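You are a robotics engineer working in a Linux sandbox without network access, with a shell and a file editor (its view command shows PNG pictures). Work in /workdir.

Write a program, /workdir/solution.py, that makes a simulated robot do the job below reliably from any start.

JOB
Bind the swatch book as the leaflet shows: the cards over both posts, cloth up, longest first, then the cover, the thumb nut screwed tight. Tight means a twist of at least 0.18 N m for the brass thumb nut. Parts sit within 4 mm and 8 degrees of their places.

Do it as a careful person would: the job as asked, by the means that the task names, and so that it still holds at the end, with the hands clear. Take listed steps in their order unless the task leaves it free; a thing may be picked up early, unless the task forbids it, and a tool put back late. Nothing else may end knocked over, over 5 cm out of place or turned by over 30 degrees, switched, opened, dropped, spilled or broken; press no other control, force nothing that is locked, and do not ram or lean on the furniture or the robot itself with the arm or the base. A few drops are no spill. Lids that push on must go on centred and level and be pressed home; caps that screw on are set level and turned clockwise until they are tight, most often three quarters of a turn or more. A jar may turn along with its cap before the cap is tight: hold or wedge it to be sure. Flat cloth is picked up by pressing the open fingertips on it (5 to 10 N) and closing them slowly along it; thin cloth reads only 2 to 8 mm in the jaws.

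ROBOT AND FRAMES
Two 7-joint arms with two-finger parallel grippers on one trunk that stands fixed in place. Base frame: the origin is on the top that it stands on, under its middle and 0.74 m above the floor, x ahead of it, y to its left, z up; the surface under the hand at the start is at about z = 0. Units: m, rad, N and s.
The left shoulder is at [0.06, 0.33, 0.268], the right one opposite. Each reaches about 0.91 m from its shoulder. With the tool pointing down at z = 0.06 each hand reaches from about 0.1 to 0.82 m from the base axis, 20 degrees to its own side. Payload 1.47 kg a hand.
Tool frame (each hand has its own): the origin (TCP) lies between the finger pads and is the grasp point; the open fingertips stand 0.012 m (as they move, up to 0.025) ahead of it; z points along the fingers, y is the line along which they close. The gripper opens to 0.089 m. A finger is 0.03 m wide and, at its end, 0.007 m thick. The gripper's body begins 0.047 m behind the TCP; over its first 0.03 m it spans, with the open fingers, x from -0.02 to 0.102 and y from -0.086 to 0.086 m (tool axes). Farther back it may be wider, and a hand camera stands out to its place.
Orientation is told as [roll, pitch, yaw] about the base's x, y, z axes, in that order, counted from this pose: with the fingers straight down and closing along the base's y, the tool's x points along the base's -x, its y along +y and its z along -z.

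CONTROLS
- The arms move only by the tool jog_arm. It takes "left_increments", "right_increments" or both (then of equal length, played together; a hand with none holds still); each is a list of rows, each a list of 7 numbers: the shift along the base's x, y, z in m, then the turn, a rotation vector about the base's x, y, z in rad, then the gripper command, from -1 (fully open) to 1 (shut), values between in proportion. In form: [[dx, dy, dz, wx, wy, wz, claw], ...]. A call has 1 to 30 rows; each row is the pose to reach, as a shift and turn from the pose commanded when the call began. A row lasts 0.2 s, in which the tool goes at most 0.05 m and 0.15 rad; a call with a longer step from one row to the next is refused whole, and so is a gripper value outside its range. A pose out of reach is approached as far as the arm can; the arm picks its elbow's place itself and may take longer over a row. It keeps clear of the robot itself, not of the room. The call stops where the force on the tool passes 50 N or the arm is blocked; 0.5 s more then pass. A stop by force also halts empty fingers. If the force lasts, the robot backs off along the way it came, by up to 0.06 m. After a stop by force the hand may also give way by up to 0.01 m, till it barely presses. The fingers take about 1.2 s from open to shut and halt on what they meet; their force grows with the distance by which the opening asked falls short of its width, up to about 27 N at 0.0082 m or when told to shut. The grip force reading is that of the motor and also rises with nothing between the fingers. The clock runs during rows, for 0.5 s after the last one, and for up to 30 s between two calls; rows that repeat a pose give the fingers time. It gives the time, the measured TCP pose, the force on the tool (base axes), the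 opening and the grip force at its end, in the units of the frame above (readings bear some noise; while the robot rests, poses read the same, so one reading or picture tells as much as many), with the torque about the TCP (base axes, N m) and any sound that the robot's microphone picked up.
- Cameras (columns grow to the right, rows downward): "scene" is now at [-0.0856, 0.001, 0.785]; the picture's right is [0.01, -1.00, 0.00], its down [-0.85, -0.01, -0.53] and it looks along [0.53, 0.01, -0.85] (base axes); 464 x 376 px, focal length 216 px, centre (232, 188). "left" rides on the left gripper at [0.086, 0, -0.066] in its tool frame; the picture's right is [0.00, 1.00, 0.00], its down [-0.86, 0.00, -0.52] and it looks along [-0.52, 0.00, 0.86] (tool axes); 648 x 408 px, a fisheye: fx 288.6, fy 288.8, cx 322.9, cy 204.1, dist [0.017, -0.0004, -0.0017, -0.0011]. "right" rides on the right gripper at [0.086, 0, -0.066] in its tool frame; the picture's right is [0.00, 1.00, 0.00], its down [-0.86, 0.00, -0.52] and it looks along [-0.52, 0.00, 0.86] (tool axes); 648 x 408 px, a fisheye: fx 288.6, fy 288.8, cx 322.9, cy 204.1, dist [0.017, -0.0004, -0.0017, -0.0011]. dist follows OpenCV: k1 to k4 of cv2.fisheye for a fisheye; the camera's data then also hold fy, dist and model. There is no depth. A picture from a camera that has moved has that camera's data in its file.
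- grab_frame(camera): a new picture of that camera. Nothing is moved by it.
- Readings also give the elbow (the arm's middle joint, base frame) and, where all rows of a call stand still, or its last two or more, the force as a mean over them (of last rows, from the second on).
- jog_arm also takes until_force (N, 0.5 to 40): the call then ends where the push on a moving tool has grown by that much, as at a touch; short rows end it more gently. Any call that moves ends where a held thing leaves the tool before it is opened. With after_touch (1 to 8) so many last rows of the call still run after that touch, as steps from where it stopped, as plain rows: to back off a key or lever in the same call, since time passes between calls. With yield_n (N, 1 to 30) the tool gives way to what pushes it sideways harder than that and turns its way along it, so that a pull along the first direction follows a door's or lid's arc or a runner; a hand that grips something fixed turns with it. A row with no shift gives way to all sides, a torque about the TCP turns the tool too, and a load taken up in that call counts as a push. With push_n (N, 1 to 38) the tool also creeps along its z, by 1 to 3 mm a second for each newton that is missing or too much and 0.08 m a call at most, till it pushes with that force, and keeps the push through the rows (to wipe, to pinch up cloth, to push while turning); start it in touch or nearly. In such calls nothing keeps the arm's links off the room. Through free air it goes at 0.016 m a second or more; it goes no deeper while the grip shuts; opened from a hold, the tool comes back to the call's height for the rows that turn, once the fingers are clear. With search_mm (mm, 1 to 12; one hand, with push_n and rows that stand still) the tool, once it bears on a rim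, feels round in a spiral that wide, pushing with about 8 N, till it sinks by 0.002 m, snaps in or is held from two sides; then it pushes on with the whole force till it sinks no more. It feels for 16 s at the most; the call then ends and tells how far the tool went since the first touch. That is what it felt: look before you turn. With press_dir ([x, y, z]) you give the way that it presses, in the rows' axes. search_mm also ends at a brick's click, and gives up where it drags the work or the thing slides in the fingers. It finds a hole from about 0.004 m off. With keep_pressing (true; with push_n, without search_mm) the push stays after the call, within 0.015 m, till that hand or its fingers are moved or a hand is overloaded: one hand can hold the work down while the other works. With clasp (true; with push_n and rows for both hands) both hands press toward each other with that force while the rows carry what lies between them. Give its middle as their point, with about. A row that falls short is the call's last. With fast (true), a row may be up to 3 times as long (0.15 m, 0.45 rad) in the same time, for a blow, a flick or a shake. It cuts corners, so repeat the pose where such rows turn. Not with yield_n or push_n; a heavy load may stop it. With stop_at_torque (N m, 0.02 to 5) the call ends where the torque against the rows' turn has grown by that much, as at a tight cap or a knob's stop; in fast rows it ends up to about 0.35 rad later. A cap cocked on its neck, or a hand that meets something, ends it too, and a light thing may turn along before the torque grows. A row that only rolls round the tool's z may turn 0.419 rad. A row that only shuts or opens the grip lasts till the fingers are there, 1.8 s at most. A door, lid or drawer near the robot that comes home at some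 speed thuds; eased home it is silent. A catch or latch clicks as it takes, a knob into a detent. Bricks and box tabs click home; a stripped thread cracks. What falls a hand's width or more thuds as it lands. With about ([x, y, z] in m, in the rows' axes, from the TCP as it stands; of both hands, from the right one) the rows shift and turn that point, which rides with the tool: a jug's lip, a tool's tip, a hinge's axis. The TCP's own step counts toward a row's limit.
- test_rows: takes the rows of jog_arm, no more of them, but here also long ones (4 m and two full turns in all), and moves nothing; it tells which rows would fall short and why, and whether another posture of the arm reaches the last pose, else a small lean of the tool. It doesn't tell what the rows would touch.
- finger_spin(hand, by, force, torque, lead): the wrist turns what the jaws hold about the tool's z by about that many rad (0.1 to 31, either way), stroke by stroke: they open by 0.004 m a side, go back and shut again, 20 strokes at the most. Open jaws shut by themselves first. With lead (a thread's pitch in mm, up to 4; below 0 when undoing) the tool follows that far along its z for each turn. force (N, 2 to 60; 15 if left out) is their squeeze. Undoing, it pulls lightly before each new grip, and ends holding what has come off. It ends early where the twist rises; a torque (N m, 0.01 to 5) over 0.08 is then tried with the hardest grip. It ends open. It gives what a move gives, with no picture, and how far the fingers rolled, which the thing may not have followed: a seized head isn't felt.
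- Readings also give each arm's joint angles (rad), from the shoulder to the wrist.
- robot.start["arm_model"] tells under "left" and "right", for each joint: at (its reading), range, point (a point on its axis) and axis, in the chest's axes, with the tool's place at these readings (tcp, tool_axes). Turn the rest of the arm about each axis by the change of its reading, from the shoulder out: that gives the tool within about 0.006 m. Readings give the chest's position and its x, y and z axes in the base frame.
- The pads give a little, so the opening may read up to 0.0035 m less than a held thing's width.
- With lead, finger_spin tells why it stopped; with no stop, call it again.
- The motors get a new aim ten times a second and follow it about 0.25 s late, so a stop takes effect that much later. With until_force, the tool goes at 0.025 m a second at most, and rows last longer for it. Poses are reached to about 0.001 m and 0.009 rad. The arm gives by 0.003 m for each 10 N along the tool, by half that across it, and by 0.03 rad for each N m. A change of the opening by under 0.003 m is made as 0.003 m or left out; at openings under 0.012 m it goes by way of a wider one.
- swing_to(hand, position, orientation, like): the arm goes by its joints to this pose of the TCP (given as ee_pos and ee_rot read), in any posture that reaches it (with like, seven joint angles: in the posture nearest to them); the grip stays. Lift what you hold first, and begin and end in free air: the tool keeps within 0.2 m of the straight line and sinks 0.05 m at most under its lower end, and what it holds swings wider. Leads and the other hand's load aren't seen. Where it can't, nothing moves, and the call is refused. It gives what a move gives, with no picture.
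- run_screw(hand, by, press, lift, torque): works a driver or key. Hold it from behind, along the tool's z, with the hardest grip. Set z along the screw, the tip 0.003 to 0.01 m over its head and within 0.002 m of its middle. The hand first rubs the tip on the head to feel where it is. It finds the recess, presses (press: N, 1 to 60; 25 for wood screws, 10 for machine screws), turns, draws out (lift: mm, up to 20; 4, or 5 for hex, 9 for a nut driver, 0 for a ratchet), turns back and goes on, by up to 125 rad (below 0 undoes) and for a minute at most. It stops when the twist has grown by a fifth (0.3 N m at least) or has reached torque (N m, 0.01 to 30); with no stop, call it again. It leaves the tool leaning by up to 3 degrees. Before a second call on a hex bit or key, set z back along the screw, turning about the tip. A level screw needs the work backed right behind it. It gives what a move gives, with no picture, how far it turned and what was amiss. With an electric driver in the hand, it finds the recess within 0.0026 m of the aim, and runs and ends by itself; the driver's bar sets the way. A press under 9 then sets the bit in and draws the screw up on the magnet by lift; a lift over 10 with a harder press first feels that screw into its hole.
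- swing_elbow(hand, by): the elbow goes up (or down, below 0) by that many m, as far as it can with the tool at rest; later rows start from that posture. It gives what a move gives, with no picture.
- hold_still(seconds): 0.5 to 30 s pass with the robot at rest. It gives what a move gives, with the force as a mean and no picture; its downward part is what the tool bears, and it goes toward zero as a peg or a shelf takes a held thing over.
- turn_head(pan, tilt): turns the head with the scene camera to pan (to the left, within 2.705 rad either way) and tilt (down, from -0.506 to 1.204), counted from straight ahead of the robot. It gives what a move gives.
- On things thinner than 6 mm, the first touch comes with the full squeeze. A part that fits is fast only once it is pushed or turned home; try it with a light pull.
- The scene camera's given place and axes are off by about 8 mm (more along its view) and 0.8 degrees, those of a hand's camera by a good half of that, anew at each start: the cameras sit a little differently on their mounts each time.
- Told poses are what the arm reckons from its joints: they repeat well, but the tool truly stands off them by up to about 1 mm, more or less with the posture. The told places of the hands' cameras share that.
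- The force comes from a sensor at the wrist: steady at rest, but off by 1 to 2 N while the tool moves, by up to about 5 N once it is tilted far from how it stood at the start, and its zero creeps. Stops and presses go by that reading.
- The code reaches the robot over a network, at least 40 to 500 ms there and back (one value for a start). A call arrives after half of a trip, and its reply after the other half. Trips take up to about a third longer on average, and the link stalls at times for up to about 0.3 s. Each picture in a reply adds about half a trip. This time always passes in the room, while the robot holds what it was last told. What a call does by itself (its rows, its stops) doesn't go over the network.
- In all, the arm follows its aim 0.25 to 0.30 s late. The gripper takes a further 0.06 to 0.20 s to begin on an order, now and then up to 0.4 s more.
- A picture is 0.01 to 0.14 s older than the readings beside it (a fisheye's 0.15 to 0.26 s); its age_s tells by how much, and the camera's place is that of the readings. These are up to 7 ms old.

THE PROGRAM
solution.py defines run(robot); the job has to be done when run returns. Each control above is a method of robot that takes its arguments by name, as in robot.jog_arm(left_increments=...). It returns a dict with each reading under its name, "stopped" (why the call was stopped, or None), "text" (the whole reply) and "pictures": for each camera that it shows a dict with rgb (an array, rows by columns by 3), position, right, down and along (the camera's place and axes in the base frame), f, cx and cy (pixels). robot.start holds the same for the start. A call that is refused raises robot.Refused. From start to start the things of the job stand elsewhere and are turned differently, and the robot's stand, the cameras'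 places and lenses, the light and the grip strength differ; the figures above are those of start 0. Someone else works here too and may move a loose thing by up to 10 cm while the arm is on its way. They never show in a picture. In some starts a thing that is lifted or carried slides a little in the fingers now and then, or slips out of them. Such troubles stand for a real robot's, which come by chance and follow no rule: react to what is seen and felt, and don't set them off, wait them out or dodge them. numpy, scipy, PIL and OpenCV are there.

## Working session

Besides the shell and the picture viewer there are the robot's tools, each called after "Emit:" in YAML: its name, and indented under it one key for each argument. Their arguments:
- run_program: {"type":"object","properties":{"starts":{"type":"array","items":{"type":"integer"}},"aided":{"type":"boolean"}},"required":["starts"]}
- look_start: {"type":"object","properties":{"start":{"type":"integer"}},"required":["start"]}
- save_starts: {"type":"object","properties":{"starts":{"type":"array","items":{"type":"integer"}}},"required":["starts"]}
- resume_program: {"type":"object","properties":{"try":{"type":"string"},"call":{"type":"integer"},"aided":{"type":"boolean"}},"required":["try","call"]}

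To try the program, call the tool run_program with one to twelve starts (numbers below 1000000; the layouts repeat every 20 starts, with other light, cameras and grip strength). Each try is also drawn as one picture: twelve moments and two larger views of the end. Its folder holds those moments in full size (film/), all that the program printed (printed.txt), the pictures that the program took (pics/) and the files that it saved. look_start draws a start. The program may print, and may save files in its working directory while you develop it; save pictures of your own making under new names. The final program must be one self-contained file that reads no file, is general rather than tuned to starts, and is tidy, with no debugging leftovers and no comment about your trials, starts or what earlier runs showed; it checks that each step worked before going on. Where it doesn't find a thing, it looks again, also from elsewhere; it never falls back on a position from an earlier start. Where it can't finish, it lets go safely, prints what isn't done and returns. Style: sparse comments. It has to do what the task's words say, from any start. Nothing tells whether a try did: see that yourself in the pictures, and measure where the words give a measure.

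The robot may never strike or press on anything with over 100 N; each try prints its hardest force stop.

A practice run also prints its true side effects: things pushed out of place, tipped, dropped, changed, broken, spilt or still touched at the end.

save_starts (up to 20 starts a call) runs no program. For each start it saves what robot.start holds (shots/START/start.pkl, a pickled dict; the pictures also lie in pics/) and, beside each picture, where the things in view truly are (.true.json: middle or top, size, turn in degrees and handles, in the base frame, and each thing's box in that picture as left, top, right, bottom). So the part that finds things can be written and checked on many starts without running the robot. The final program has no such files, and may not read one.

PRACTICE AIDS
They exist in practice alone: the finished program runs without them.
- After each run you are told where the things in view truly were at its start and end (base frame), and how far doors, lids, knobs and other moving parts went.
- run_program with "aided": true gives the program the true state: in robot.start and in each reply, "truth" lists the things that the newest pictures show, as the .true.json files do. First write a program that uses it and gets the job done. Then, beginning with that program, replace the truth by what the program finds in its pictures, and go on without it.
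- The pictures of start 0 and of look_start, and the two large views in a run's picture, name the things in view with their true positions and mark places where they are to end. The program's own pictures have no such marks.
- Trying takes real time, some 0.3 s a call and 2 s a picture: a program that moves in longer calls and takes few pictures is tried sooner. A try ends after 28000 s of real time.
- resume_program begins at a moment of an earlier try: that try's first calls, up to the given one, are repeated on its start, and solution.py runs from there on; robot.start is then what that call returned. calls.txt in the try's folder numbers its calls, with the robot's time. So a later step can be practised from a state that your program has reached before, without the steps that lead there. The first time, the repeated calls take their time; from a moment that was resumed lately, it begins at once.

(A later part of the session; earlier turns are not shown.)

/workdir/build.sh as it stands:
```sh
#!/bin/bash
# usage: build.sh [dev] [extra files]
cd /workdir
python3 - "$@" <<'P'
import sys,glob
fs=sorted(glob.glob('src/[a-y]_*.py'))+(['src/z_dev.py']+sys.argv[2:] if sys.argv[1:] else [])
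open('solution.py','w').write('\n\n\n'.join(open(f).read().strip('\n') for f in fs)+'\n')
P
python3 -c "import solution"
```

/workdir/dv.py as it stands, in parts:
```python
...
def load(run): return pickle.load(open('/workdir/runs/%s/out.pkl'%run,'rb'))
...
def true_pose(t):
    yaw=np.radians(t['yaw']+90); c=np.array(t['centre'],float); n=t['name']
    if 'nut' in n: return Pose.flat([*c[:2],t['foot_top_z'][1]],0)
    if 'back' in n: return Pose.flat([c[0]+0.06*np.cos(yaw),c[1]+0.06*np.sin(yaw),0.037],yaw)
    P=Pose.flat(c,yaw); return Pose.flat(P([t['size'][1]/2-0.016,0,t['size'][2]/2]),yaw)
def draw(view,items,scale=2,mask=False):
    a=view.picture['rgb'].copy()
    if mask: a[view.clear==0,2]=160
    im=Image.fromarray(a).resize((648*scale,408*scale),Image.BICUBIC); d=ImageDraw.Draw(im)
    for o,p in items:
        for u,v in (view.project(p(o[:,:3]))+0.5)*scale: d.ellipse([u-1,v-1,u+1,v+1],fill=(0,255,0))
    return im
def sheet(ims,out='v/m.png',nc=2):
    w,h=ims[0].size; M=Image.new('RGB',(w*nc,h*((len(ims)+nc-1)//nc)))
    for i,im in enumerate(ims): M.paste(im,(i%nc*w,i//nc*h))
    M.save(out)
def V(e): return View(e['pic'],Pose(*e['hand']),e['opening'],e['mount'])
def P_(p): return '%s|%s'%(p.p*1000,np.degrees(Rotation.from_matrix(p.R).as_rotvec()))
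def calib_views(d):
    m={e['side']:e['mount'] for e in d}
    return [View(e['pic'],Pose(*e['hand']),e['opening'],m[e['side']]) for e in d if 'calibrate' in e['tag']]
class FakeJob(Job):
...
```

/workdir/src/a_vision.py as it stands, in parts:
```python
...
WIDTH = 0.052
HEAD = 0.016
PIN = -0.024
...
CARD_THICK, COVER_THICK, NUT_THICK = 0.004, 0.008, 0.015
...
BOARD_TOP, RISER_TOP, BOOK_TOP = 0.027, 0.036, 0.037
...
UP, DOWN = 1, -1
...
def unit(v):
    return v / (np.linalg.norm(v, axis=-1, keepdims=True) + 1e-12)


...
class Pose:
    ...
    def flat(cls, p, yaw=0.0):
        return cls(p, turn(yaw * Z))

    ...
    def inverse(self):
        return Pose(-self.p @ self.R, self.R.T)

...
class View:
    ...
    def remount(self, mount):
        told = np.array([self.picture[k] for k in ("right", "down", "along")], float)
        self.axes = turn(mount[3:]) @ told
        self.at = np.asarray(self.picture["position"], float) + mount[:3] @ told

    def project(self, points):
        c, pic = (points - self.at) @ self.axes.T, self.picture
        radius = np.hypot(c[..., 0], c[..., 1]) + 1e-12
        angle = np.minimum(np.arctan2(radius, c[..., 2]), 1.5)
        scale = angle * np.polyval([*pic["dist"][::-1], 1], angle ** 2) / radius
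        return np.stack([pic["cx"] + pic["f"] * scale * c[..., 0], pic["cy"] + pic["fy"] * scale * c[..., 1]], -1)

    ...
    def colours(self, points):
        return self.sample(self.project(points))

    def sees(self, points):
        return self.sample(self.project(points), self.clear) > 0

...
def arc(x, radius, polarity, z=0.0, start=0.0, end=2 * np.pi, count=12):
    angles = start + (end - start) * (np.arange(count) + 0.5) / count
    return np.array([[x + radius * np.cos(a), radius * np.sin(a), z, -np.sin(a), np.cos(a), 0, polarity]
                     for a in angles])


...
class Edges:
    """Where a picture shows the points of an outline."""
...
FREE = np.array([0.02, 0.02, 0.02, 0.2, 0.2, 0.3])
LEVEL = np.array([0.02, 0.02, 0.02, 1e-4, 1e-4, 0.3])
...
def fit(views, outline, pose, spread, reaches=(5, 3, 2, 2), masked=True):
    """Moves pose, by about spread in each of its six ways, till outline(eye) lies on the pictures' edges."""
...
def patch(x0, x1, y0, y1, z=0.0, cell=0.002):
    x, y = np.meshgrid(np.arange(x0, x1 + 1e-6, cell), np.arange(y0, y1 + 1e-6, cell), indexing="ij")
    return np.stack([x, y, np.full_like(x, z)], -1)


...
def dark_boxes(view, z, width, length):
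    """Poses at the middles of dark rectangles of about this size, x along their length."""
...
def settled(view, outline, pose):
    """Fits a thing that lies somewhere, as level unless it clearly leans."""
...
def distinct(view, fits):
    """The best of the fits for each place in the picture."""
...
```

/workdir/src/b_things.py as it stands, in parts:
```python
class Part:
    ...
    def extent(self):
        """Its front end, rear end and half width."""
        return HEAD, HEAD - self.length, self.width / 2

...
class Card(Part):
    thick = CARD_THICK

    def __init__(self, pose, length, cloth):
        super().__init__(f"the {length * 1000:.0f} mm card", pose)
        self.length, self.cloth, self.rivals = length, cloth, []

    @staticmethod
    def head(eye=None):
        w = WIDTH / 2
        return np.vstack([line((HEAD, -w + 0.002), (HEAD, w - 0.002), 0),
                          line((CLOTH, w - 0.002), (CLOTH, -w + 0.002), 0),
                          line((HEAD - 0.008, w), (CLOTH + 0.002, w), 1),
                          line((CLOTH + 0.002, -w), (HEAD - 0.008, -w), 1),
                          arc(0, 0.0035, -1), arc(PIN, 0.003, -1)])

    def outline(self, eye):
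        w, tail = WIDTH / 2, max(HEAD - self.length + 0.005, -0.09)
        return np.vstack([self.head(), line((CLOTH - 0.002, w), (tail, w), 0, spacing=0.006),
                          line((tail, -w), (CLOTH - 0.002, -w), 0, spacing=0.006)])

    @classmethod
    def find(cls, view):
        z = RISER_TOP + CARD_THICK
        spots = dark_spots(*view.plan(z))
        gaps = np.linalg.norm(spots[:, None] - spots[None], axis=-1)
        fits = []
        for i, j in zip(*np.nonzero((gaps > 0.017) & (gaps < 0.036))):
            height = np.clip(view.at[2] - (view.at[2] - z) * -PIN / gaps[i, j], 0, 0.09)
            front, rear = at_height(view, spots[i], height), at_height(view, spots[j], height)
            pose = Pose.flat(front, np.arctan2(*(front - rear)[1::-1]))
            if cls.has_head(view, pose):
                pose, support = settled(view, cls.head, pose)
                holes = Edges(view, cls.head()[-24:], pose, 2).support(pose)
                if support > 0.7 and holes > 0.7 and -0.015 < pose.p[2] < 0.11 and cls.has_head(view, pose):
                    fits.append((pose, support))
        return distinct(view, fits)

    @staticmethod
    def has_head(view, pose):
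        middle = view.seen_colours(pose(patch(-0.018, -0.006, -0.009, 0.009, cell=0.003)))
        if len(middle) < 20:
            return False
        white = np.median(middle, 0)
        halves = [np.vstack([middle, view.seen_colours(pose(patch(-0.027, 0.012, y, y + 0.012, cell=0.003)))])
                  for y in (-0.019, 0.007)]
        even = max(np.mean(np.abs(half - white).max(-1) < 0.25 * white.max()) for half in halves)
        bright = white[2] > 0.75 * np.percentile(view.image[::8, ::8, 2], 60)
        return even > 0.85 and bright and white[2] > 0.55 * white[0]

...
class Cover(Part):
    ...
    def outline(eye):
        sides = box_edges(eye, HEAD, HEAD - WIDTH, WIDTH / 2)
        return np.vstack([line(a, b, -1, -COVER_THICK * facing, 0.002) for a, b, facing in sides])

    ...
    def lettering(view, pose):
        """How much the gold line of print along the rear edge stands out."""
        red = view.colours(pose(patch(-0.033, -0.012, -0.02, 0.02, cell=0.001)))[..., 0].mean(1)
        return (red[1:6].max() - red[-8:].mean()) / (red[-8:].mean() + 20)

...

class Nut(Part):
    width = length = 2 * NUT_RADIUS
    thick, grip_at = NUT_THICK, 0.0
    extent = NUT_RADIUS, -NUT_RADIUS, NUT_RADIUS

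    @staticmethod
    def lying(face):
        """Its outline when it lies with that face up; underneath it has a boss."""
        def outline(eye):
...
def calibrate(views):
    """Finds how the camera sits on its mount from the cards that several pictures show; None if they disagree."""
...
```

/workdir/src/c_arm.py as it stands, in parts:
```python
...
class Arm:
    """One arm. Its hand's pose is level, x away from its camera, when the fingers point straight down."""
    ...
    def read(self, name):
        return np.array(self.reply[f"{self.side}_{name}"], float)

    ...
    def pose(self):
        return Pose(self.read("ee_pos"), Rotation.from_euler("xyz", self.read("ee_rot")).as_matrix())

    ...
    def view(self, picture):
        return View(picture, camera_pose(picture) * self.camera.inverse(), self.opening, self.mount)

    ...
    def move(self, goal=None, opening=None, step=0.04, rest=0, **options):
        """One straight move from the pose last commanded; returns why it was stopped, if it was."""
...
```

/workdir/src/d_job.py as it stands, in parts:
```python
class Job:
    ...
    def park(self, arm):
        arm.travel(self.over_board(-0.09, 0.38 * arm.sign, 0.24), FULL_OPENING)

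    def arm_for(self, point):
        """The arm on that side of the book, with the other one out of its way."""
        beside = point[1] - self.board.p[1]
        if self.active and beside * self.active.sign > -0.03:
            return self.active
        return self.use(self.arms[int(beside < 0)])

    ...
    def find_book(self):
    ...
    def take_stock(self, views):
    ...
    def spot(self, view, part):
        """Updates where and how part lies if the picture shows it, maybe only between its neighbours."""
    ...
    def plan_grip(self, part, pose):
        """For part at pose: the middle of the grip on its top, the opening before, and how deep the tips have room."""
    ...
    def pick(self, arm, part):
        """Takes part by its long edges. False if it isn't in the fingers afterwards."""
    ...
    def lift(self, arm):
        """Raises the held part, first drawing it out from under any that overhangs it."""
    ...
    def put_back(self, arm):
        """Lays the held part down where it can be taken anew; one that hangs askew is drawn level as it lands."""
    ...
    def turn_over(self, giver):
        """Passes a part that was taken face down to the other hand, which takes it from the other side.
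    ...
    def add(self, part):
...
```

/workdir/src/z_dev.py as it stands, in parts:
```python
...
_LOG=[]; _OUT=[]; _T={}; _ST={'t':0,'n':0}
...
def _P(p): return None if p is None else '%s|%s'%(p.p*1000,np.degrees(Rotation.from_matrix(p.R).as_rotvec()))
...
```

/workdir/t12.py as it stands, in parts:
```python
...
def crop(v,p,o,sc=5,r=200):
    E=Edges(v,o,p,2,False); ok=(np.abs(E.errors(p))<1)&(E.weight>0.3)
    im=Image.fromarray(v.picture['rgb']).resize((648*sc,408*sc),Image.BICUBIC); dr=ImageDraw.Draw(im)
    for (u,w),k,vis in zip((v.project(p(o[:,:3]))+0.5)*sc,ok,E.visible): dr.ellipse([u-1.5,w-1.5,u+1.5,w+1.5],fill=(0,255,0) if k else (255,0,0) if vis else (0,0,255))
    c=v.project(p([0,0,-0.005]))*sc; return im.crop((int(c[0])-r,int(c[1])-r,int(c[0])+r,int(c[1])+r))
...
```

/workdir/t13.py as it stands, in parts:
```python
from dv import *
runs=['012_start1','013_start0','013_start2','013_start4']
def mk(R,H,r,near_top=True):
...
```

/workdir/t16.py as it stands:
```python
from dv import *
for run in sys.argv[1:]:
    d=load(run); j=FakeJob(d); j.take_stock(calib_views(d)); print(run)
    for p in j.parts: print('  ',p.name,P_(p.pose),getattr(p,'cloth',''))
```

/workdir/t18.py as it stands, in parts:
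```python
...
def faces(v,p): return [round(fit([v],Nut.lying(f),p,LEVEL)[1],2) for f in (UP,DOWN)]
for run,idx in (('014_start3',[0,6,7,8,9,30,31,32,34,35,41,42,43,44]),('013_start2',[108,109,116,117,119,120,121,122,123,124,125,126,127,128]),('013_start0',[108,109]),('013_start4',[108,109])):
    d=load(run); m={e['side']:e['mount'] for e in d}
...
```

```bash
cd /workdir && time python3 t16.py 013_start5 013_start2 && cat > t19.py <<'E'
from dv import *
d=load('014_start3'); j=FakeJob(d); j.take_stock(calib_views(d))
for pi,idx in ((8,range(19,23)),(9,range(30,34)),(10,range(41,45))):
    for i in idx:
        e=d[i]; p=j.parts[pi]; p.pose=p.home; t=time.time(); r=j.spot(V(e),p)
        print(i,e['tag'],p.name,r,p.face,P_(p.pose),'%.1fs'%(time.time()-t))
    top,op,dep=j.plan_grip(p,p.pose); print('  plan',P_(top),op,dep)
E
python3 t19.py
```

```text
013_start5
   the 150 mm card [393.31  84.71  38.97]|[-0.   -0.   -0.25] [-0.05  0.09  0.19]
   the 139 mm card [ 488.03 -190.1    40.88]|[ 0.   -0.   -1.01] [0.31 0.1  0.22]
   the 131 mm card [487.97 253.46  41.35]|[-0.   -0.    0.39] [0.04 0.1  0.38]
   the 117 mm card [360.29 169.19  39.22]|[-0.   -0.    0.18] [-0.03 -0.18  0.22]
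   the 106 mm card [ 488.47 -104.96   39.53]|[-0.   -0.    0.13] [0.19 0.38 0.29]
   the 95 mm card [488.3  169.44  40.23]|[-0.   -0.    0.47] [ 0.15 -0.2   0.22]
   the 84 mm card [ 327.44 -105.23   40.1 ]|[-0.   -0.   -0.17] [-0.17 -0.05  0.21]
   the 73 mm card [315.57 253.57  39.21]|[-0.   -0.    0.24] [ 0.42 -0.06  0.2 ]
   the 66 mm card [487.91  84.68  38.39]|[ 0.   -0.   -0.11] [ 0.24 -0.1   0.38]
   the cover [ 293.36 -189.78   40.75]|[ 0.    0.   -0.16] 
   the thumb nut [ 360.93 -274.08   42.  ]|[0. 0. 0.] 
013_start2
   the 151 mm card [393.87  85.39  39.49]|[-0.   0.  -0.1] [-0.05  0.09  0.19]
   the 140 mm card [ 490.29 -189.84   39.07]|[ 1.15 -7.04  0.27] [0.31 0.1  0.22]
   the 131 mm card [487.12 254.27  41.21]|[ 0.   -0.    0.18] [0.04 0.1  0.37]
   the 118 mm card [358.97 169.4   39.95]|[-0.    0.   -0.09] [-0.02 -0.19  0.22]
   the 107 mm card [ 488.49 -104.81   39.27]|[-0.   0.   0.1] [0.19 0.39 0.29]
   the 96 mm card [487.92 169.78  40.04]|[-0.  -0.   0.3] [ 0.15 -0.2   0.21]
   the 85 mm card [ 327.46 -104.58   38.92]|[ 0.    0.   -0.31] [-0.18 -0.05  0.21]
   the 74 mm card [314.83 254.63  38.48]|[-0.   -0.    0.19] [ 0.42 -0.05  0.19]
   the 66 mm card [488.66  85.02  39.3 ]|[-0.    0.   -0.08] [ 0.22 -0.09  0.37]
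   the cover [ 293.46 -189.5    42.77]|[-0.   -0.   -0.04] 
   the thumb nut [ 361.39 -274.38   42.  ]|[0. 0. 0.] 
19 _exp<run<run the 66 mm card True -1 [486.61  83.71  38.62]|[-0.   -0.    0.07] 1.2s
20 _exp<run<run the 66 mm card True -1 [486.36  84.54  37.96]|[ 0.   -0.   -0.17] 0.9s
21 _exp<run<run the 66 mm card True -1 [486.83  83.31  37.48]|[-0.    0.   -0.03] 1.7s
22 _exp<run<run the 66 mm card True -1 [486.34  82.59  37.31]|[-0.    0.   -0.14] 1.4s
  plan [446.34  82.68  37.31]|[-0.    0.   -0.14] 0.06999999999999999 0.008808173861562475
30 _exp<run<run the cover True -1 [ 292.17 -190.62   42.72]|[0.   0.   0.64] 0.1s
31 _exp<run<run the cover True 1 [ 291.93 -190.86   42.99]|[-0.   -0.    0.48] 0.1s
32 _exp<run<run the cover True -1 [ 291.89 -191.11   42.59]|[-0.    0.    0.37] 0.1s
33 _exp<run<run the cover True -1 [ 291.75 -192.02   41.31]|[ 0.   -0.    0.56] 0.1s
  plan [ 265.75 -192.28   41.31]|[ 0.   -0.    0.56] 0.06999999999999999 0.012807404503872006
41 _exp<run<run the thumb nut True 1 [ 361.72 -254.75   42.  ]|[0. 0. 0.] 0.7s
42 _exp<run<run the thumb nut True 1 [ 361.02 -248.04   42.  ]|[0. 0. 0.] 0.8s
43 _exp<run<run the thumb nut True -1 [ 362.07 -255.86   42.  ]|[0. 0. 0.] 0.8s
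44 _exp<run<run the thumb nut True -1 [ 361.46 -255.23   42.  ]|[0. 0. 0.] 0.5s
  plan [ 361.46 -255.23   42.  ]|[0. 0. 0.] 0.046 0.009
real	1m2.017s
user	1m0.104s
sys	0m2.426s
```

```bash
cd /workdir && cat > t19.py <<'E'
from dv import *
d=load('014_start3'); j=FakeJob(d); j.take_stock(calib_views(d))
ims=[]
for pi,idx in ((9,range(30,34)),(10,range(41,45))):
    for i in idx:
        e=d[i]; p=j.parts[pi]; p.pose=p.home; p.face=UP; t=time.time(); v=V(e); r=j.spot(v,p)
        tt=[t for n,t in e['truth'].items() if ('nut' if pi==10 else 'cover') in n][0]
        print(i,e['tag'],p.name,r,p.face,P_(p.pose),tt['centre'],tt.get('tilt'), Cover.lettering(v,p.pose) if pi==9 else [fit([v], Nut.lying(f), p.pose, LEVEL)[1] for f in (1,-1)])
        c=v.project(p.pose.p); im=draw(v,[],4); ims.append(im.crop([int(4*c[0])-240,int(4*c[1])-200,int(4*c[0])+240,int(4*c[1])+200]))
sheet(ims,nc=4)
E
python3 t19.py
```

```text
30 _exp<run<run the cover True -1 [ 292.17 -190.62   42.72]|[0.   0.   0.64] [0.282, -0.191, 0.04] 180 0.04009176
31 _exp<run<run the cover True 1 [ 291.93 -190.86   42.99]|[-0.   -0.    0.48] [0.282, -0.191, 0.04] 180 0.12623404
32 _exp<run<run the cover True -1 [ 291.89 -191.11   42.59]|[-0.    0.    0.37] [0.282, -0.191, 0.04] 180 0.024998184
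33 _exp<run<run the cover True -1 [ 291.75 -192.02   41.31]|[ 0.   -0.    0.56] [0.282, -0.191, 0.04] 180 0.018802863
41 _exp<run<run the thumb nut True 1 [ 361.72 -254.75   42.  ]|[0. 0. 0.] [0.362, -0.256, 0.035] 180 [np.float64(0.8125), np.float64(0.8406020271541231)]
42 _exp<run<run the thumb nut True 1 [ 361.02 -248.04   42.  ]|[0. 0. 0.] [0.362, -0.256, 0.035] 180 [np.float64(0.75), np.float64(0.7763157894736842)]
43 _exp<run<run the thumb nut True -1 [ 362.07 -255.86   42.  ]|[0. 0. 0.] [0.362, -0.256, 0.035] 180 [np.float64(0.796875), np.float64(0.9736842105263158)]
44 _exp<run<run the thumb nut True -1 [ 361.46 -255.23   42.  ]|[0. 0. 0.] [0.362, -0.256, 0.035] 180 [np.float64(0.875), np.float64(1.0)]
```

View /workdir/v/m.png

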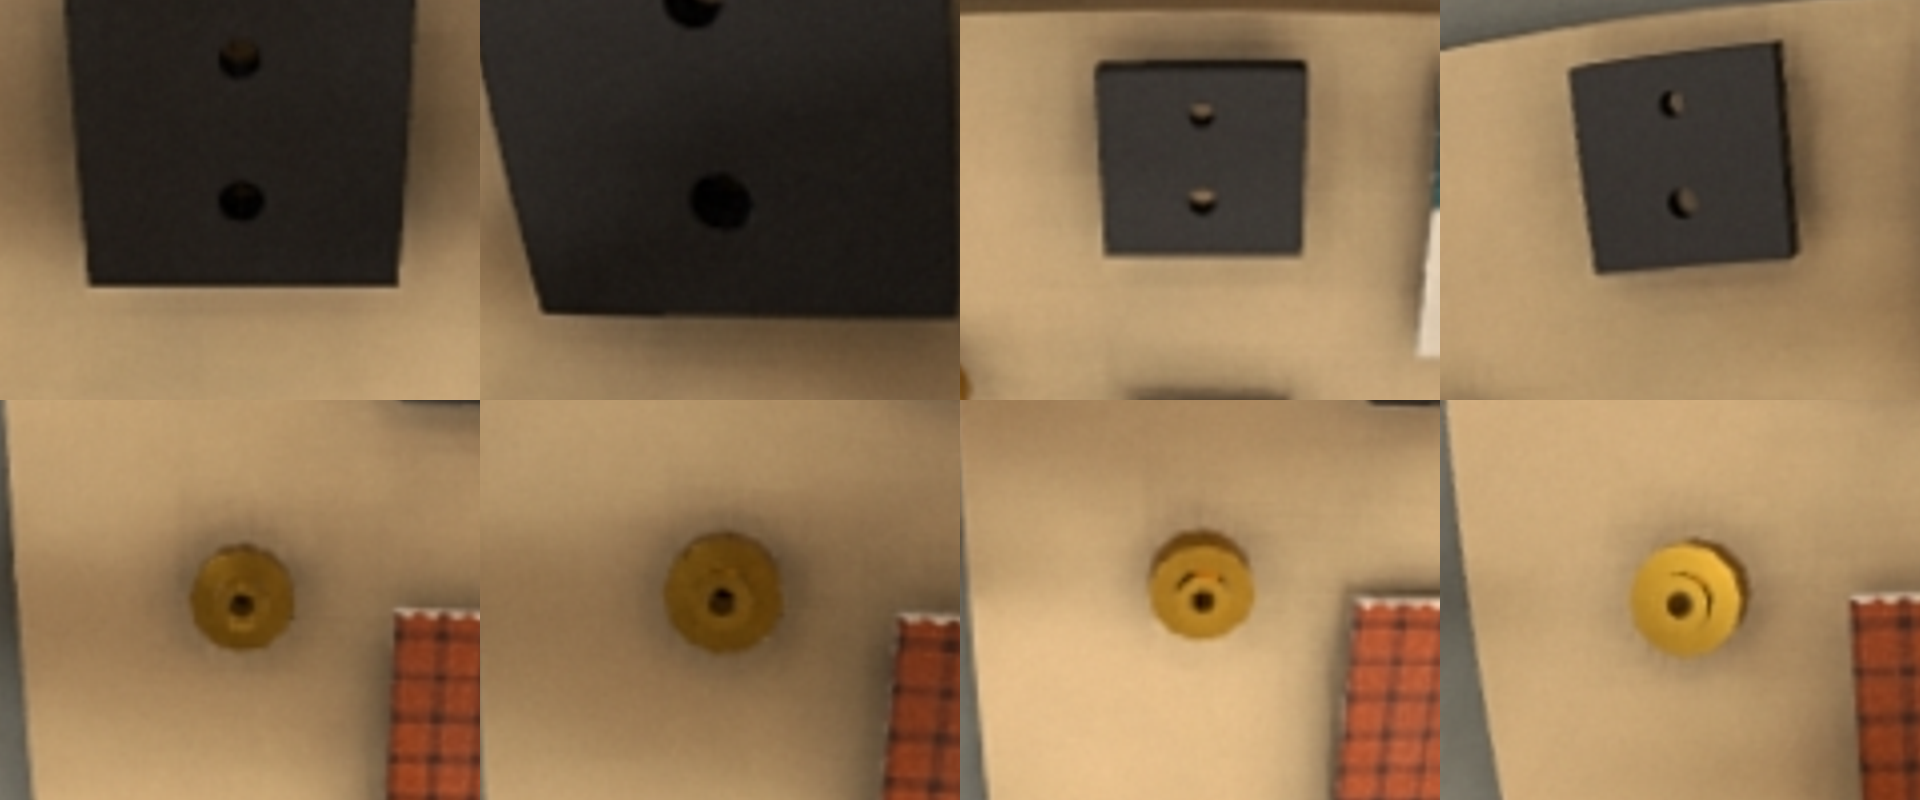

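```bash
cd /workdir && cat > t20.py <<'E'
from dv import *
ims=[]
for run in ['012_start1','013_start2','013_start5','013_start0','014_start3']:
    d=load(run); rows=[]
    for i,e in enumerate(d):
        tt=[t for n,t in e['truth'].items() if 'cover' in n]
        if not tt or e['part']: continue
        tt=tt[0]; v=V(e); m={x['side']:x['mount'] for x in d}; v.remount(m[e['side']])
        P=true_pose(tt)
        if tt.get('tilt')==180: P=Pose.flat([tt['centre'][0]+0.01,tt['centre'][1],0.044])
        if v.sees(P(Cover.outline(Z)[:,:3])).mean()<0.6 or unit(v.at-P.p)[2]<0.7: continue
        P,s=fit([v],Cover.outline,P,FREE,(7,5,3,2,2))
        if s<0.7: continue
        pts=P(patch(-0.034,-0.012,-0.02,0.02,cell=0.001)); c=v.colours(pts)
        gold=(c[...,0]-c[...,2]).mean(1); red=c[...,0].mean(1)
        rows.append('%d t%s d%.2f seen%.1f L%.2f G%.2f'%(i,tt.get('tilt'),np.linalg.norm(v.at-P.p),v.sees(pts[:7]).mean(),Cover.lettering(v,P),(gold[2:7].max()-gold[8:].mean())/(red[8:].mean()+20)))
        if len(rows)%6==1 or tt.get('tilt'): ims.append(Image.fromarray(v.colours(P(patch(-0.04,0.02,-0.03,0.03,cell=0.00025))).astype(np.uint8)))
    print(run); print('\n'.join(' | '.join(rows[k:k+4]) for k in range(0,len(rows),4)))
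sheet(ims[:24],nc=6)
E
python3 t20.py
```

```text
012_start1
2 t0 d0.28 seen0.5 L0.19 G0.23 | 4 t0 d0.29 seen1.0 L0.52 G0.39 | 6 t0 d0.29 seen1.0 L0.62 G0.42 | 8 t0 d0.29 seen0.6 L0.32 G0.28
72 t0 d0.20 seen1.0 L0.82 G0.63 | 73 t0 d0.15 seen1.0 L0.79 G0.62 | 124 t0 d0.19 seen1.0 L0.95 G0.71 | 125 t0 d0.15 seen1.0 L0.79 G0.65
130 t0 d0.15 seen1.0 L0.84 G0.60 | 131 t0 d0.15 seen1.0 L0.78 G0.57 | 138 t0 d0.15 seen1.0 L0.86 G0.59 | 139 t0 d0.15 seen1.0 L0.80 G0.55
140 t0 d0.15 seen1.0 L0.89 G0.58 | 141 t0 d0.15 seen1.0 L0.84 G0.57
013_start2
2 t0 d0.28 seen0.2 L-0.02 G0.17 | 4 t0 d0.28 seen1.0 L0.71 G0.49 | 6 t0 d0.29 seen1.0 L0.75 G0.50 | 8 t0 d0.29 seen0.3 L-0.06 G0.16
72 t0 d0.20 seen1.0 L0.89 G0.62 | 73 t0 d0.15 seen1.0 L0.91 G0.67 | 100 t0 d0.19 seen1.0 L0.98 G0.69 | 101 t0 d0.14 seen1.0 L0.82 G0.65
106 t0 d0.15 seen1.0 L0.88 G0.59 | 107 t0 d0.15 seen1.0 L0.79 G0.55 | 114 t0 d0.15 seen1.0 L0.88 G0.59 | 115 t0 d0.15 seen1.0 L0.78 G0.54
116 t0 d0.18 seen1.0 L1.25 G0.64 | 117 t0 d0.24 seen1.0 L1.01 G0.52 | 118 t0 d0.14 seen1.0 L0.89 G0.60 | 119 t0 d0.14 seen1.0 L0.77 G0.56
121 t0 d0.27 seen1.0 L0.87 G0.55 | 123 t0 d0.27 seen1.0 L0.94 G0.60 | 126 t0 d0.27 seen1.0 L0.95 G0.65 | 129 t0 d0.27 seen1.0 L0.93 G0.58
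132 t0 d0.27 seen1.0 L0.88 G0.54 | 135 t0 d0.27 seen1.0 L0.95 G0.62 | 138 t0 d0.27 seen1.0 L0.88 G0.54 | 141 t0 d0.27 seen1.0 L0.96 G0.63
144 t0 d0.27 seen1.0 L0.90 G0.56 | 147 t0 d0.27 seen1.0 L0.96 G0.66
013_start5
2 t0 d0.28 seen0.3 L0.05 G0.22 | 4 t0 d0.29 seen1.0 L0.61 G0.43 | 6 t0 d0.29 seen1.0 L0.69 G0.45 | 8 t0 d0.29 seen0.5 L0.20 G0.26
72 t0 d0.20 seen1.0 L0.91 G0.64 | 73 t0 d0.15 seen1.0 L0.94 G0.67 | 82 t0 d0.32 seen1.0 L0.78 G0.51
013_start0
2 t0 d0.29 seen0.8 L0.74 G0.55 | 4 t0 d0.28 seen1.0 L0.76 G0.52 | 6 t0 d0.29 seen1.0 L0.75 G0.52 | 8 t0 d0.29 seen0.8 L0.72 G0.58
72 t0 d0.19 seen1.0 L0.93 G0.71 | 73 t0 d0.15 seen1.0 L0.94 G0.79 | 100 t0 d0.19 seen1.0 L0.97 G0.73 | 101 t0 d0.14 seen1.0 L0.96 G0.78
106 t0 d0.15 seen1.0 L0.94 G0.72 | 107 t0 d0.15 seen1.0 L0.82 G0.62 | 114 t0 d0.15 seen1.0 L1.00 G0.74 | 115 t0 d0.15 seen1.0 L0.90 G0.64
116 t0 d0.15 seen1.0 L1.11 G0.79 | 117 t0 d0.15 seen1.0 L0.93 G0.66
014_start3
2 t0 d0.29 seen0.6 L0.41 G0.36 | 4 t0 d0.28 seen1.0 L0.74 G0.49 | 6 t0 d0.28 seen1.0 L0.76 G0.51 | 8 t0 d0.29 seen0.3 L0.04 G0.22
23 t0 d0.18 seen1.0 L1.01 G0.68 | 24 t0 d0.13 seen1.0 L1.05 G0.69 | 30 t180 d0.18 seen1.0 L0.04 G0.00 | 31 t180 d0.13 seen1.0 L0.13 G0.01
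32 t180 d0.30 seen1.0 L0.03 G0.01 | 33 t180 d0.29 seen1.0 L0.02 G-0.00 | 34 t180 d0.18 seen1.0 L0.01 G0.01 | 35 t180 d0.14 seen1.0 L0.02 G0.01
41 t180 d0.30 seen1.0 L0.02 G-0.00 | 43 t180 d0.28 seen1.0 L0.03 G0.01
```

View /workdir/v/m.png

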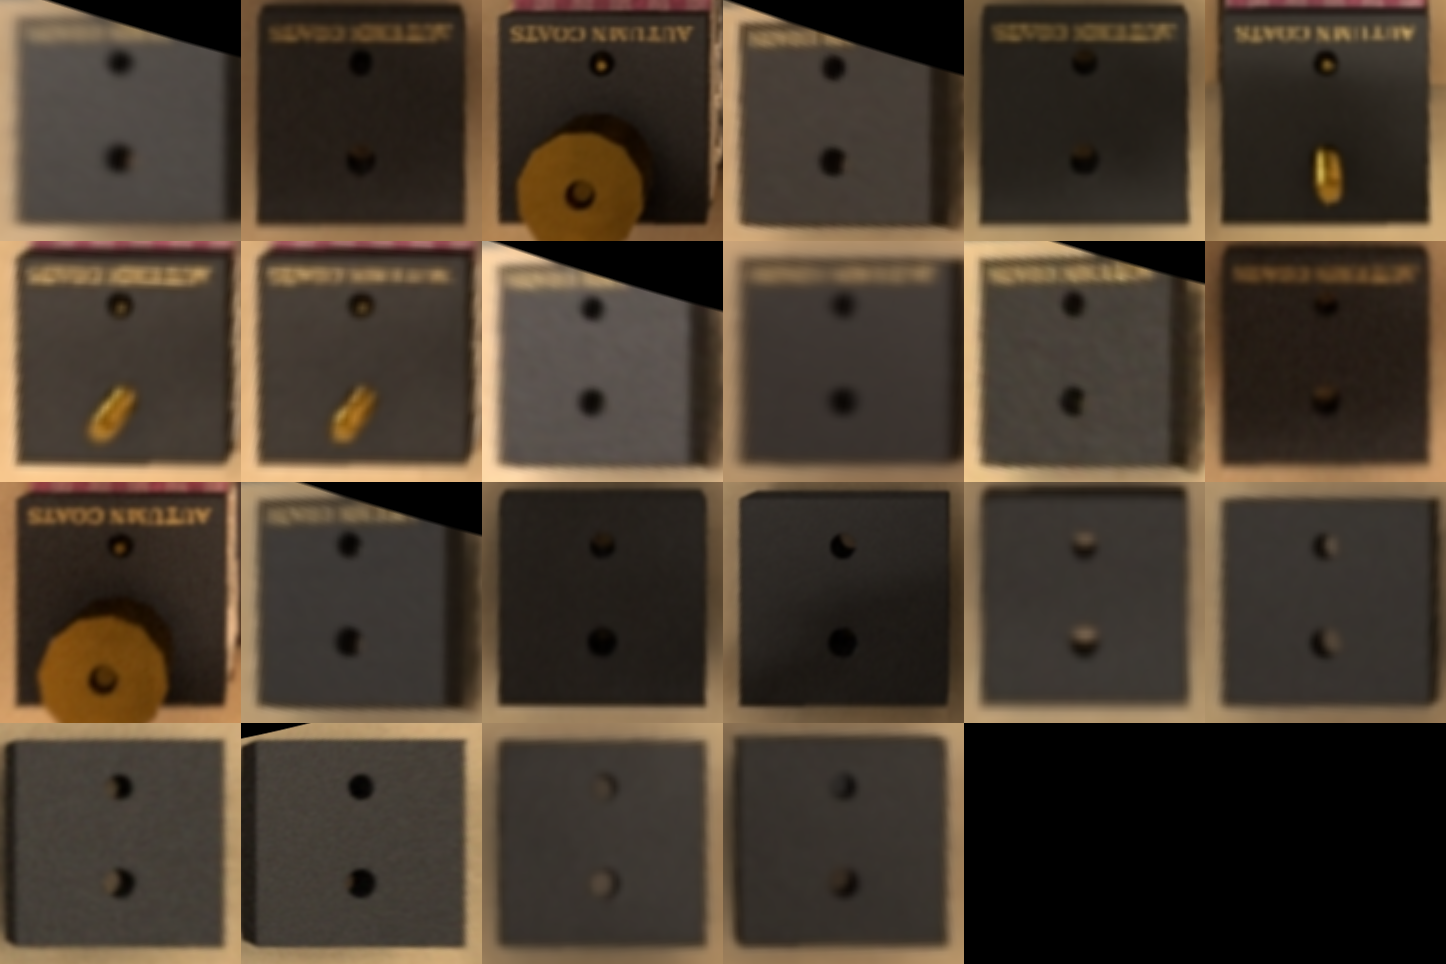

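```bash
cd /workdir && python3 - <<'E'
p='src/b_things.py'; s=open(p).read()
a=s.index("    @classmethod\n    def find(cls, view):\n        fits = []\n        for box in dark_boxes(view, RISER_TOP + COVER_THICK")
b=s.index("class Nut(Part):")
s=s[:a]+'''    @staticmethod
    def ways(pose):
        middle = Pose((HEAD - WIDTH / 2) * X)
        return [pose * middle * Pose.flat((0, 0, 0), k * np.pi / 2) * middle.inverse() for k in range(4)]

    @classmethod
    def find(cls, view):
        fits = []
        for box in dark_boxes(view, RISER_TOP + COVER_THICK, WIDTH, WIDTH):
            pose, support = settled(view, cls.outline, box * Pose((WIDTH / 2 - HEAD) * X))
            pose = max(cls.ways(pose), key=lambda way: (cls.is_lettered(view, way), -abs(way.yaw)))
            whole = view.sees(pose(cls.outline(Z)[:, :3])).mean() > 0.9
            if whole and support > 0.65 and -0.015 < pose.p[2] < 0.11 and cls.face_at(view, pose):
                fits.append((pose, support))
        return distinct(view, fits)

    @staticmethod
    def is_lettered(view, pose):
        """Whether a gold line of print runs along the rear edge."""
        red, _, blue = view.colours(pose(patch(-0.032, -0.012, -0.02, 0.02, cell=0.001))).mean(1).T
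        gold = red - blue
        return gold[:5].max() - np.median(gold[6:]) > 0.15 * (np.median(red[6:]) + 20)

    @classmethod
    def face_at(cls, view, pose):
        face = view.colours(pose(patch(-0.022, 0.012, -0.021, 0.021)))
        black, light = np.median(face, (0, 1)), np.percentile(view.image[::8, ::8].max(-1), 75)
        plain = np.mean(np.abs(face - black).max(-1) < 0.08 * light)
        if plain < 0.85 or black.max() > 0.55 * light or np.ptp(black) > 0.13 * light:
            return None
        lettered = [cls.is_lettered(view, way) for way in cls.ways(pose)]
        return UP if lettered[0] else None if any(lettered) else DOWN


'''+s[b:]
open(p,'w').write(s)
E
sed -i 's/Cover.lettering(v,p.pose) if pi==9/Cover.is_lettered(v,p.pose) if pi==9/' t19.py
python3 t19.py; sed -i 's/L%.2f G%.2f/L%s G%.2f/; s/Cover.lettering(v,P)/(Cover.face_at(v,P),[Cover.face_at(v,p) for p in Cover.find(v)])/' t20.py; python3 t20.py | sed 's/ seen[0-9.]*//g; s/ G[-0-9.]*//g'
cat > x2.py <<'E'
_RNG=None; _PLAN={}
def _drop(arm):
    _LOG.append('!!!! DROP %s at %s'%(arm.part.name,_P(arm.pose))); print('DROP',arm.part.name,arm.pose.p,_ST['t'])
    arm.move(opening=arm.part.width+0.004,rest=1); arm.move(opening=0,rest=2)
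_travel=Arm.travel
def _travel2(s,goal,opening=None,spin=None):
    k=_PLAN.get(s.part.name) if s.part and _sys._getframe(1).f_code.co_name=='thread' else None
    if isinstance(k,float):
        del _PLAN[s.part.name]
        _travel(s,Pose(s.aim.p+k*(goal.p-s.aim.p),goal.R)); _drop(s)
    return _travel(s,goal,opening,spin)
Arm.travel=_travel2
def _exp(self):
    self.find_book()
    for arm in self.arms: self.park(arm)
    self.take_stock([view for arm in self.arms for view in self.calibrate(arm)])
    for i,k in _TABLE(self).items(): _PLAN[self.parts[i].name]=k
    print(_PLAN)
    for part in self.parts:
        if _PLAN.get(part.name)=='flip':
            arm=self.arm_for(part.pose.p); g=part.grip_at
            pg=self.plan_grip
            if isinstance(part,Nut): self.plan_grip=lambda p,q:(q,0.046,0.006)
            else: part.grip_at=part.extent[1]+0.01
            assert self.pick(arm,part); self.plan_grip=pg; part.grip_at=g
            self.lift(arm); arm=self.turn_over(arm); self.put_back(arm); print('FLIPPED',part.name,_ST['t']); _LOG.append('!!!! FLIPPED')
        self.add(part); print(part.name,'is on',_ST['t'])
Job.run=_exp
E
cat > x3.py <<'E'
def _TABLE(job): return {0:0.0,1:0.5,2:'flip',3:1.0,5:0.6,9:'flip',10:'flip'}
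E
./build.sh dev x2.py x3.py
```

```text
30 _exp<run<run the cover True -1 [ 292.17 -190.62   42.72]|[0.   0.   0.64] [0.282, -0.191, 0.04] 180 False
31 _exp<run<run the cover True -1 [ 291.93 -190.86   42.99]|[-0.   -0.    0.48] [0.282, -0.191, 0.04] 180 False
32 _exp<run<run the cover True -1 [ 291.89 -191.11   42.59]|[-0.    0.    0.37] [0.282, -0.191, 0.04] 180 False
33 _exp<run<run the cover True -1 [ 291.75 -192.02   41.31]|[ 0.   -0.    0.56] [0.282, -0.191, 0.04] 180 False
41 _exp<run<run the thumb nut True 1 [ 361.72 -254.75   42.  ]|[0. 0. 0.] [0.362, -0.256, 0.035] 180 [np.float64(0.8125), np.float64(0.8406020271541231)]
42 _exp<run<run the thumb nut True 1 [ 361.02 -248.04   42.  ]|[0. 0. 0.] [0.362, -0.256, 0.035] 180 [np.float64(0.75), np.float64(0.7763157894736842)]
43 _exp<run<run the thumb nut True -1 [ 362.07 -255.86   42.  ]|[0. 0. 0.] [0.362, -0.256, 0.035] 180 [np.float64(0.796875), np.float64(0.9736842105263158)]
44 _exp<run<run the thumb nut True -1 [ 361.46 -255.23   42.  ]|[0. 0. 0.] [0.362, -0.256, 0.035] 180 [np.float64(0.875), np.float64(1.0)]
012_start1
2 t0 d0.28 L(1, []) | 4 t0 d0.29 L(1, [-1, -1]) | 6 t0 d0.29 L(1, [1]) | 8 t0 d0.29 L(1, [])
72 t0 d0.20 L(1, [1]) | 73 t0 d0.15 L(1, [1]) | 124 t0 d0.19 L(1, [1]) | 125 t0 d0.15 L(1, [1])
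130 t0 d0.15 L(1, [-1]) | 131 t0 d0.15 L(1, [-1]) | 138 t0 d0.15 L(None, []) | 139 t0 d0.15 L(None, [])
140 t0 d0.15 L(None, []) | 141 t0 d0.15 L(None, [])
013_start2
2 t0 d0.28 L(1, []) | 4 t0 d0.28 L(1, [-1, 1]) | 6 t0 d0.29 L(1, [1]) | 8 t0 d0.29 L(1, [])
72 t0 d0.20 L(1, [1]) | 73 t0 d0.15 L(1, [1]) | 100 t0 d0.19 L(1, [1]) | 101 t0 d0.14 L(1, [1])
106 t0 d0.15 L(1, [-1]) | 107 t0 d0.15 L(None, []) | 114 t0 d0.15 L(1, []) | 115 t0 d0.15 L(None, [])
116 t0 d0.18 L(1, [-1]) | 117 t0 d0.24 L(1, [1]) | 118 t0 d0.14 L(1, []) | 119 t0 d0.14 L(None, [])
121 t0 d0.27 L(1, [1]) | 123 t0 d0.27 L(1, [1]) | 126 t0 d0.27 L(1, [1]) | 129 t0 d0.27 L(1, [1])
132 t0 d0.27 L(1, [1]) | 135 t0 d0.27 L(1, [1]) | 138 t0 d0.27 L(1, [1]) | 141 t0 d0.27 L(1, [1])
144 t0 d0.27 L(1, [1]) | 147 t0 d0.27 L(1, [1])
013_start5
2 t0 d0.28 L(1, []) | 4 t0 d0.29 L(1, [-1, -1]) | 6 t0 d0.29 L(1, [1]) | 8 t0 d0.29 L(1, [])
72 t0 d0.20 L(1, [1]) | 73 t0 d0.15 L(1, []) | 82 t0 d0.32 L(1, [1])
013_start0
2 t0 d0.29 L(1, []) | 4 t0 d0.28 L(1, [-1, 1]) | 6 t0 d0.29 L(1, [1]) | 8 t0 d0.29 L(1, [])
72 t0 d0.19 L(1, [1]) | 73 t0 d0.15 L(1, [1]) | 100 t0 d0.19 L(1, [1]) | 101 t0 d0.14 L(1, [1])
106 t0 d0.15 L(1, []) | 107 t0 d0.15 L(1, [-1]) | 114 t0 d0.15 L(None, []) | 115 t0 d0.15 L(None, [])
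116 t0 d0.15 L(None, []) | 117 t0 d0.15 L(None, [])
014_start3
2 t0 d0.29 L(1, []) | 4 t0 d0.28 L(1, [-1]) | 6 t0 d0.28 L(1, [1]) | 8 t0 d0.29 L(1, [])
23 t0 d0.18 L(1, [1]) | 24 t0 d0.13 L(1, [1]) | 30 t180 d0.18 L(-1, [-1]) | 31 t180 d0.13 L(None, [-1])
32 t180 d0.30 L(-1, [-1]) | 33 t180 d0.29 L(-1, [-1]) | 34 t180 d0.18 L(-1, [-1]) | 35 t180 d0.14 L(-1, [-1])
41 t180 d0.30 L(-1, [-1]) | 43 t180 d0.28 L(-1, [-1])
```

```bash
cd /workdir && cat > t21.py <<'E'
from dv import *
ims=[]
for run,idx in [('012_start1',(4,130)),('013_start5',(4,73)),('014_start3',(4,31))]:
    d=load(run); m={x['side']:x['mount'] for x in d}
    for i in idx:
        e=d[i]; v=V(e); v.remount(m[e['side']]); it=[]
        for box in dark_boxes(v, RISER_TOP + COVER_THICK, WIDTH, WIDTH):
            pose, support = settled(v, Cover.outline, box * Pose((WIDTH / 2 - HEAD) * X))
            holes=np.vstack([arc(0,0.0035,0),arc(PIN,0.003,0)])
            print(run,i,P_(pose),'%.2f'%support,v.sees(pose(Cover.outline(Z)[:, :3])).mean(),[int(Cover.is_lettered(v,w)) for w in Cover.ways(pose)],np.array([Edges(v,holes,w,2).support(w) for w in Cover.ways(pose)]))
            it.append((Cover.outline(pose.inverse()(v.at)),pose))
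        ims.append(draw(v,it,1))
sheet(ims,nc=3)
E
python3 t21.py
```

```text
012_start1 4 [668.02  27.77  38.66]|[-22.58  23.89 148.17] 0.71 0.6666666666666666 [0, 0, 0, 0] [0.14 0.17 0.06 0.38]
012_start1 4 [271.83 -95.2   37.21]|[ 0.    0.   89.94] 0.43 1.0 [0, 1, 0, 1] [0.31 0.3  0.43 0.45]
012_start1 4 [323.15 132.45  68.72]|[-6.8   4.2   4.21] 0.90 1.0 [0, 1, 0, 0] [0.25 0.59 0.25 0.11]
012_start1 4 [ 293.44 -191.91   37.64]|[-0.   -0.    0.85] 0.92 1.0 [0, 0, 0, 0] [0.18 0.01 0.03 0.04]
012_start1 4 [326.92  71.64  53.55]|[   0.     -0.   -179.83] 0.68 1.0 [0, 0, 0, 0] [0.02 0.1  0.05 0.14]
012_start1 130 [444.48  -4.04  55.09]|[-0.   0.  89.8] 0.72 1.0 [0, 0, 0, 0] [0.06 0.2  0.15 0.33]
013_start5 4 [ 294.49 -192.47   38.03]|[-0.   -0.    0.64] 0.96 1.0 [0, 0, 0, 0] [0.3  0.12 0.04 0.09]
013_start5 4 [541.35  67.27  28.92]|[  0.    -0.   -13.21] 0.41 1.0 [1, 0, 0, 0] [0.11 0.47 0.13 0.37]
013_start5 4 [300.46 169.97  43.41]|[ 0.    0.   88.78] 0.75 1.0 [1, 0, 0, 0] [0.33 0.38 0.53 0.34]
013_start5 4 [335.22  86.21  46.58]|[ 1.22 -3.67 88.73] 0.67 1.0 [0, 0, 0, 0] [0.06 0.04 0.14 0.07]
013_start5 4 [ 75.78 -10.85  46.32]|[  1.49  12.33 171.31] 0.63 0.75 [0, 0, 0, 0] [0.08 0.04 0.07 0.22]
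013_start5 73 [ 283.88 -175.47   38.41]|[-4.86 -4.7  89.88] 0.55 1.0 [0, 0, 0, 1] [0.   0.04 0.   0.06]
014_start3 4 [ 293.75 -191.06   39.03]|[-0.  -0.   0.5] 0.99 1.0 [0, 0, 0, 0] [0.33 0.   0.   0.  ]
014_start3 4 [561.6  -47.23  23.21]|[ 23.86 -12.36 161.73] 0.58 0.9270833333333334 [1, 0, 0, 0] [0.62 0.44 0.46 0.38]
014_start3 4 [299.57 171.61  43.99]|[ 0.    0.   89.03] 0.75 1.0 [1, 0, 0, 0] [0.43 0.33 0.67 0.33]
014_start3 4 [613.37 304.13  41.5 ]|[-5.89  7.13  9.32] 0.32 0.8854166666666666 [0, 0, 0, 0] [0.59 0.47 0.47 0.57]
014_start3 4 [183.76 236.74  45.43]|[-0.   -0.   61.59] 0.25 1.0 [0, 0, 0, 0] [0.56 0.3  0.56 0.39]
014_start3 4 [ 99.56 -18.56  49.94]|[-0.81 10.38 -1.22] 0.44 0.78125 [0, 0, 0, 0] [0.05 0.06 0.07 0.11]
014_start3 31 [309.43 -34.28  42.11]|[ -8.34  -0.25 174.36] 0.30 0.84375 [0, 1, 0, 1] [0.02 0.2  0.02 0.32]
014_start3 31 [ 291.89 -187.32   43.03]|[-0.   -0.    0.53] 0.61 0.9791666666666666 [0, 0, 0, 0] [0.06 0.09 0.14 0.07]
014_start3 31 [ 281.85 -180.95   42.99]|[-0.   -0.   90.48] 1.00 0.9583333333333334 [0, 0, 0, 0] [0.05 0.22 0.05 0.92]
```

View /workdir/v/m.png

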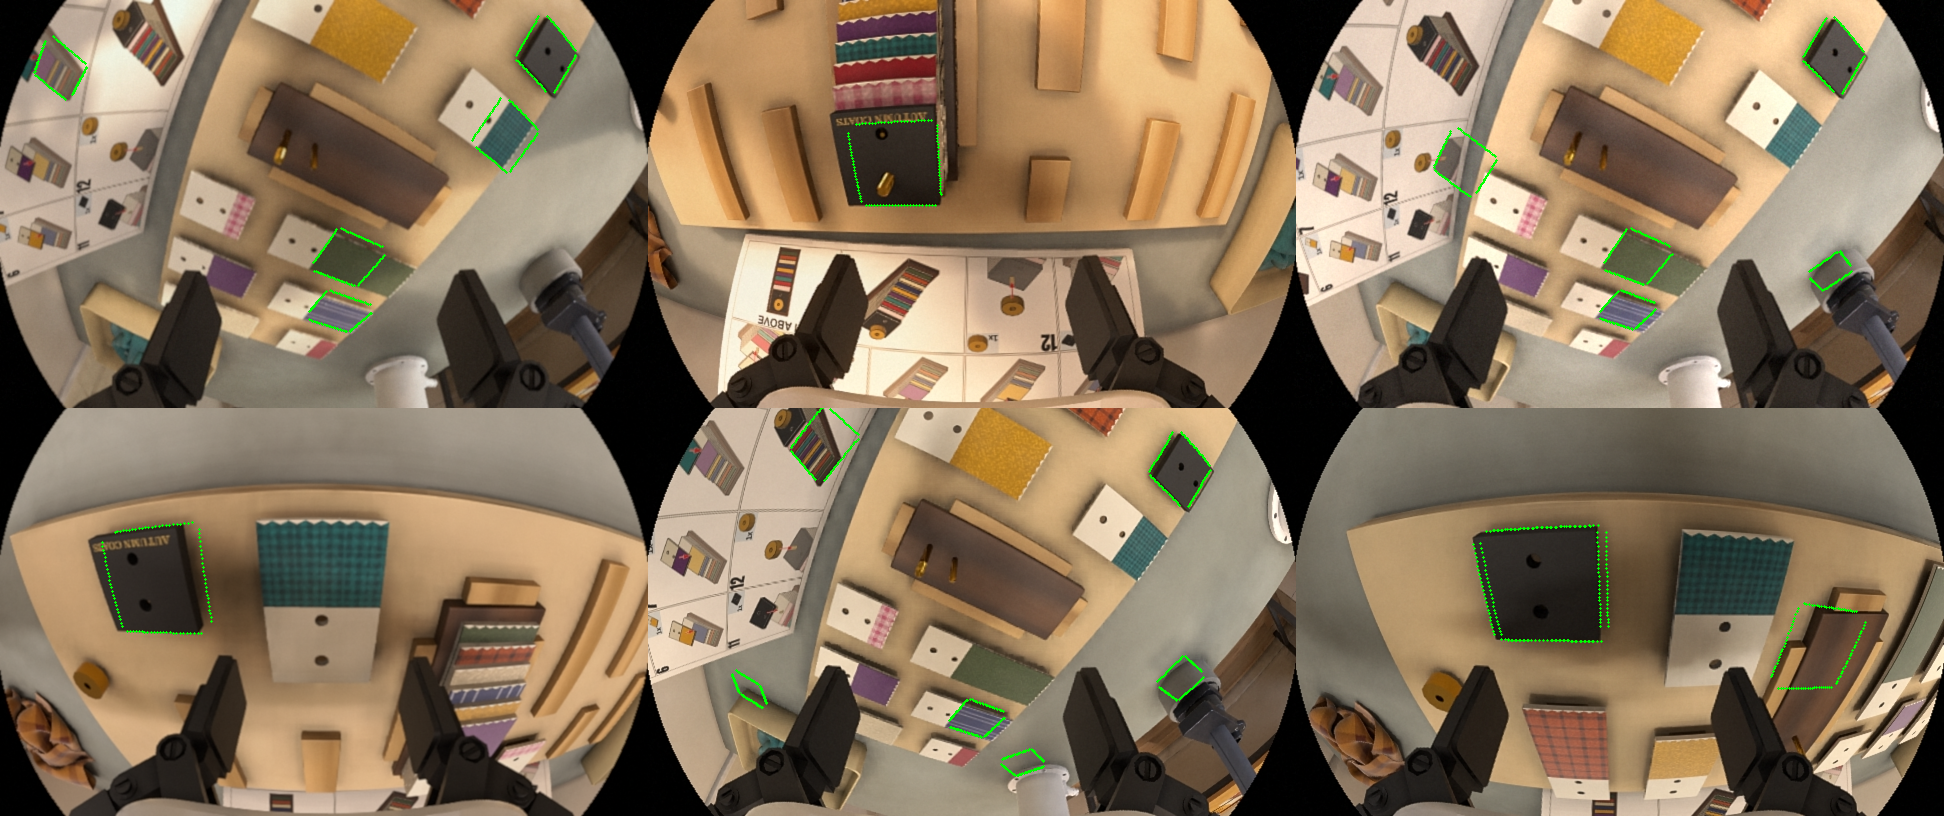

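```bash
cd /workdir && cat > t22.py <<'E'
from dv import *
ims=[]
for run,idx in [('012_start1',(4,6)),('013_start5',(4,6)),('014_start3',(4,6))]:
    d=load(run); m={x['side']:x['mount'] for x in d}
    for i in idx:
        e=d[i]; v=V(e); v.remount(m[e['side']])
        P=true_pose([t for n,t in e['truth'].items() if 'cover' in n][0])
        c=v.project(P.p); im=draw(v,[(Cover.outline(P.inverse()(v.at)),P)],6); ims.append(im.crop([int(6*c[0])-300,int(6*c[1])-300,int(6*c[0])+300,int(6*c[1])+300]))
sheet(ims,nc=3)
E
python3 t22.py
```

```text
(no output)
```

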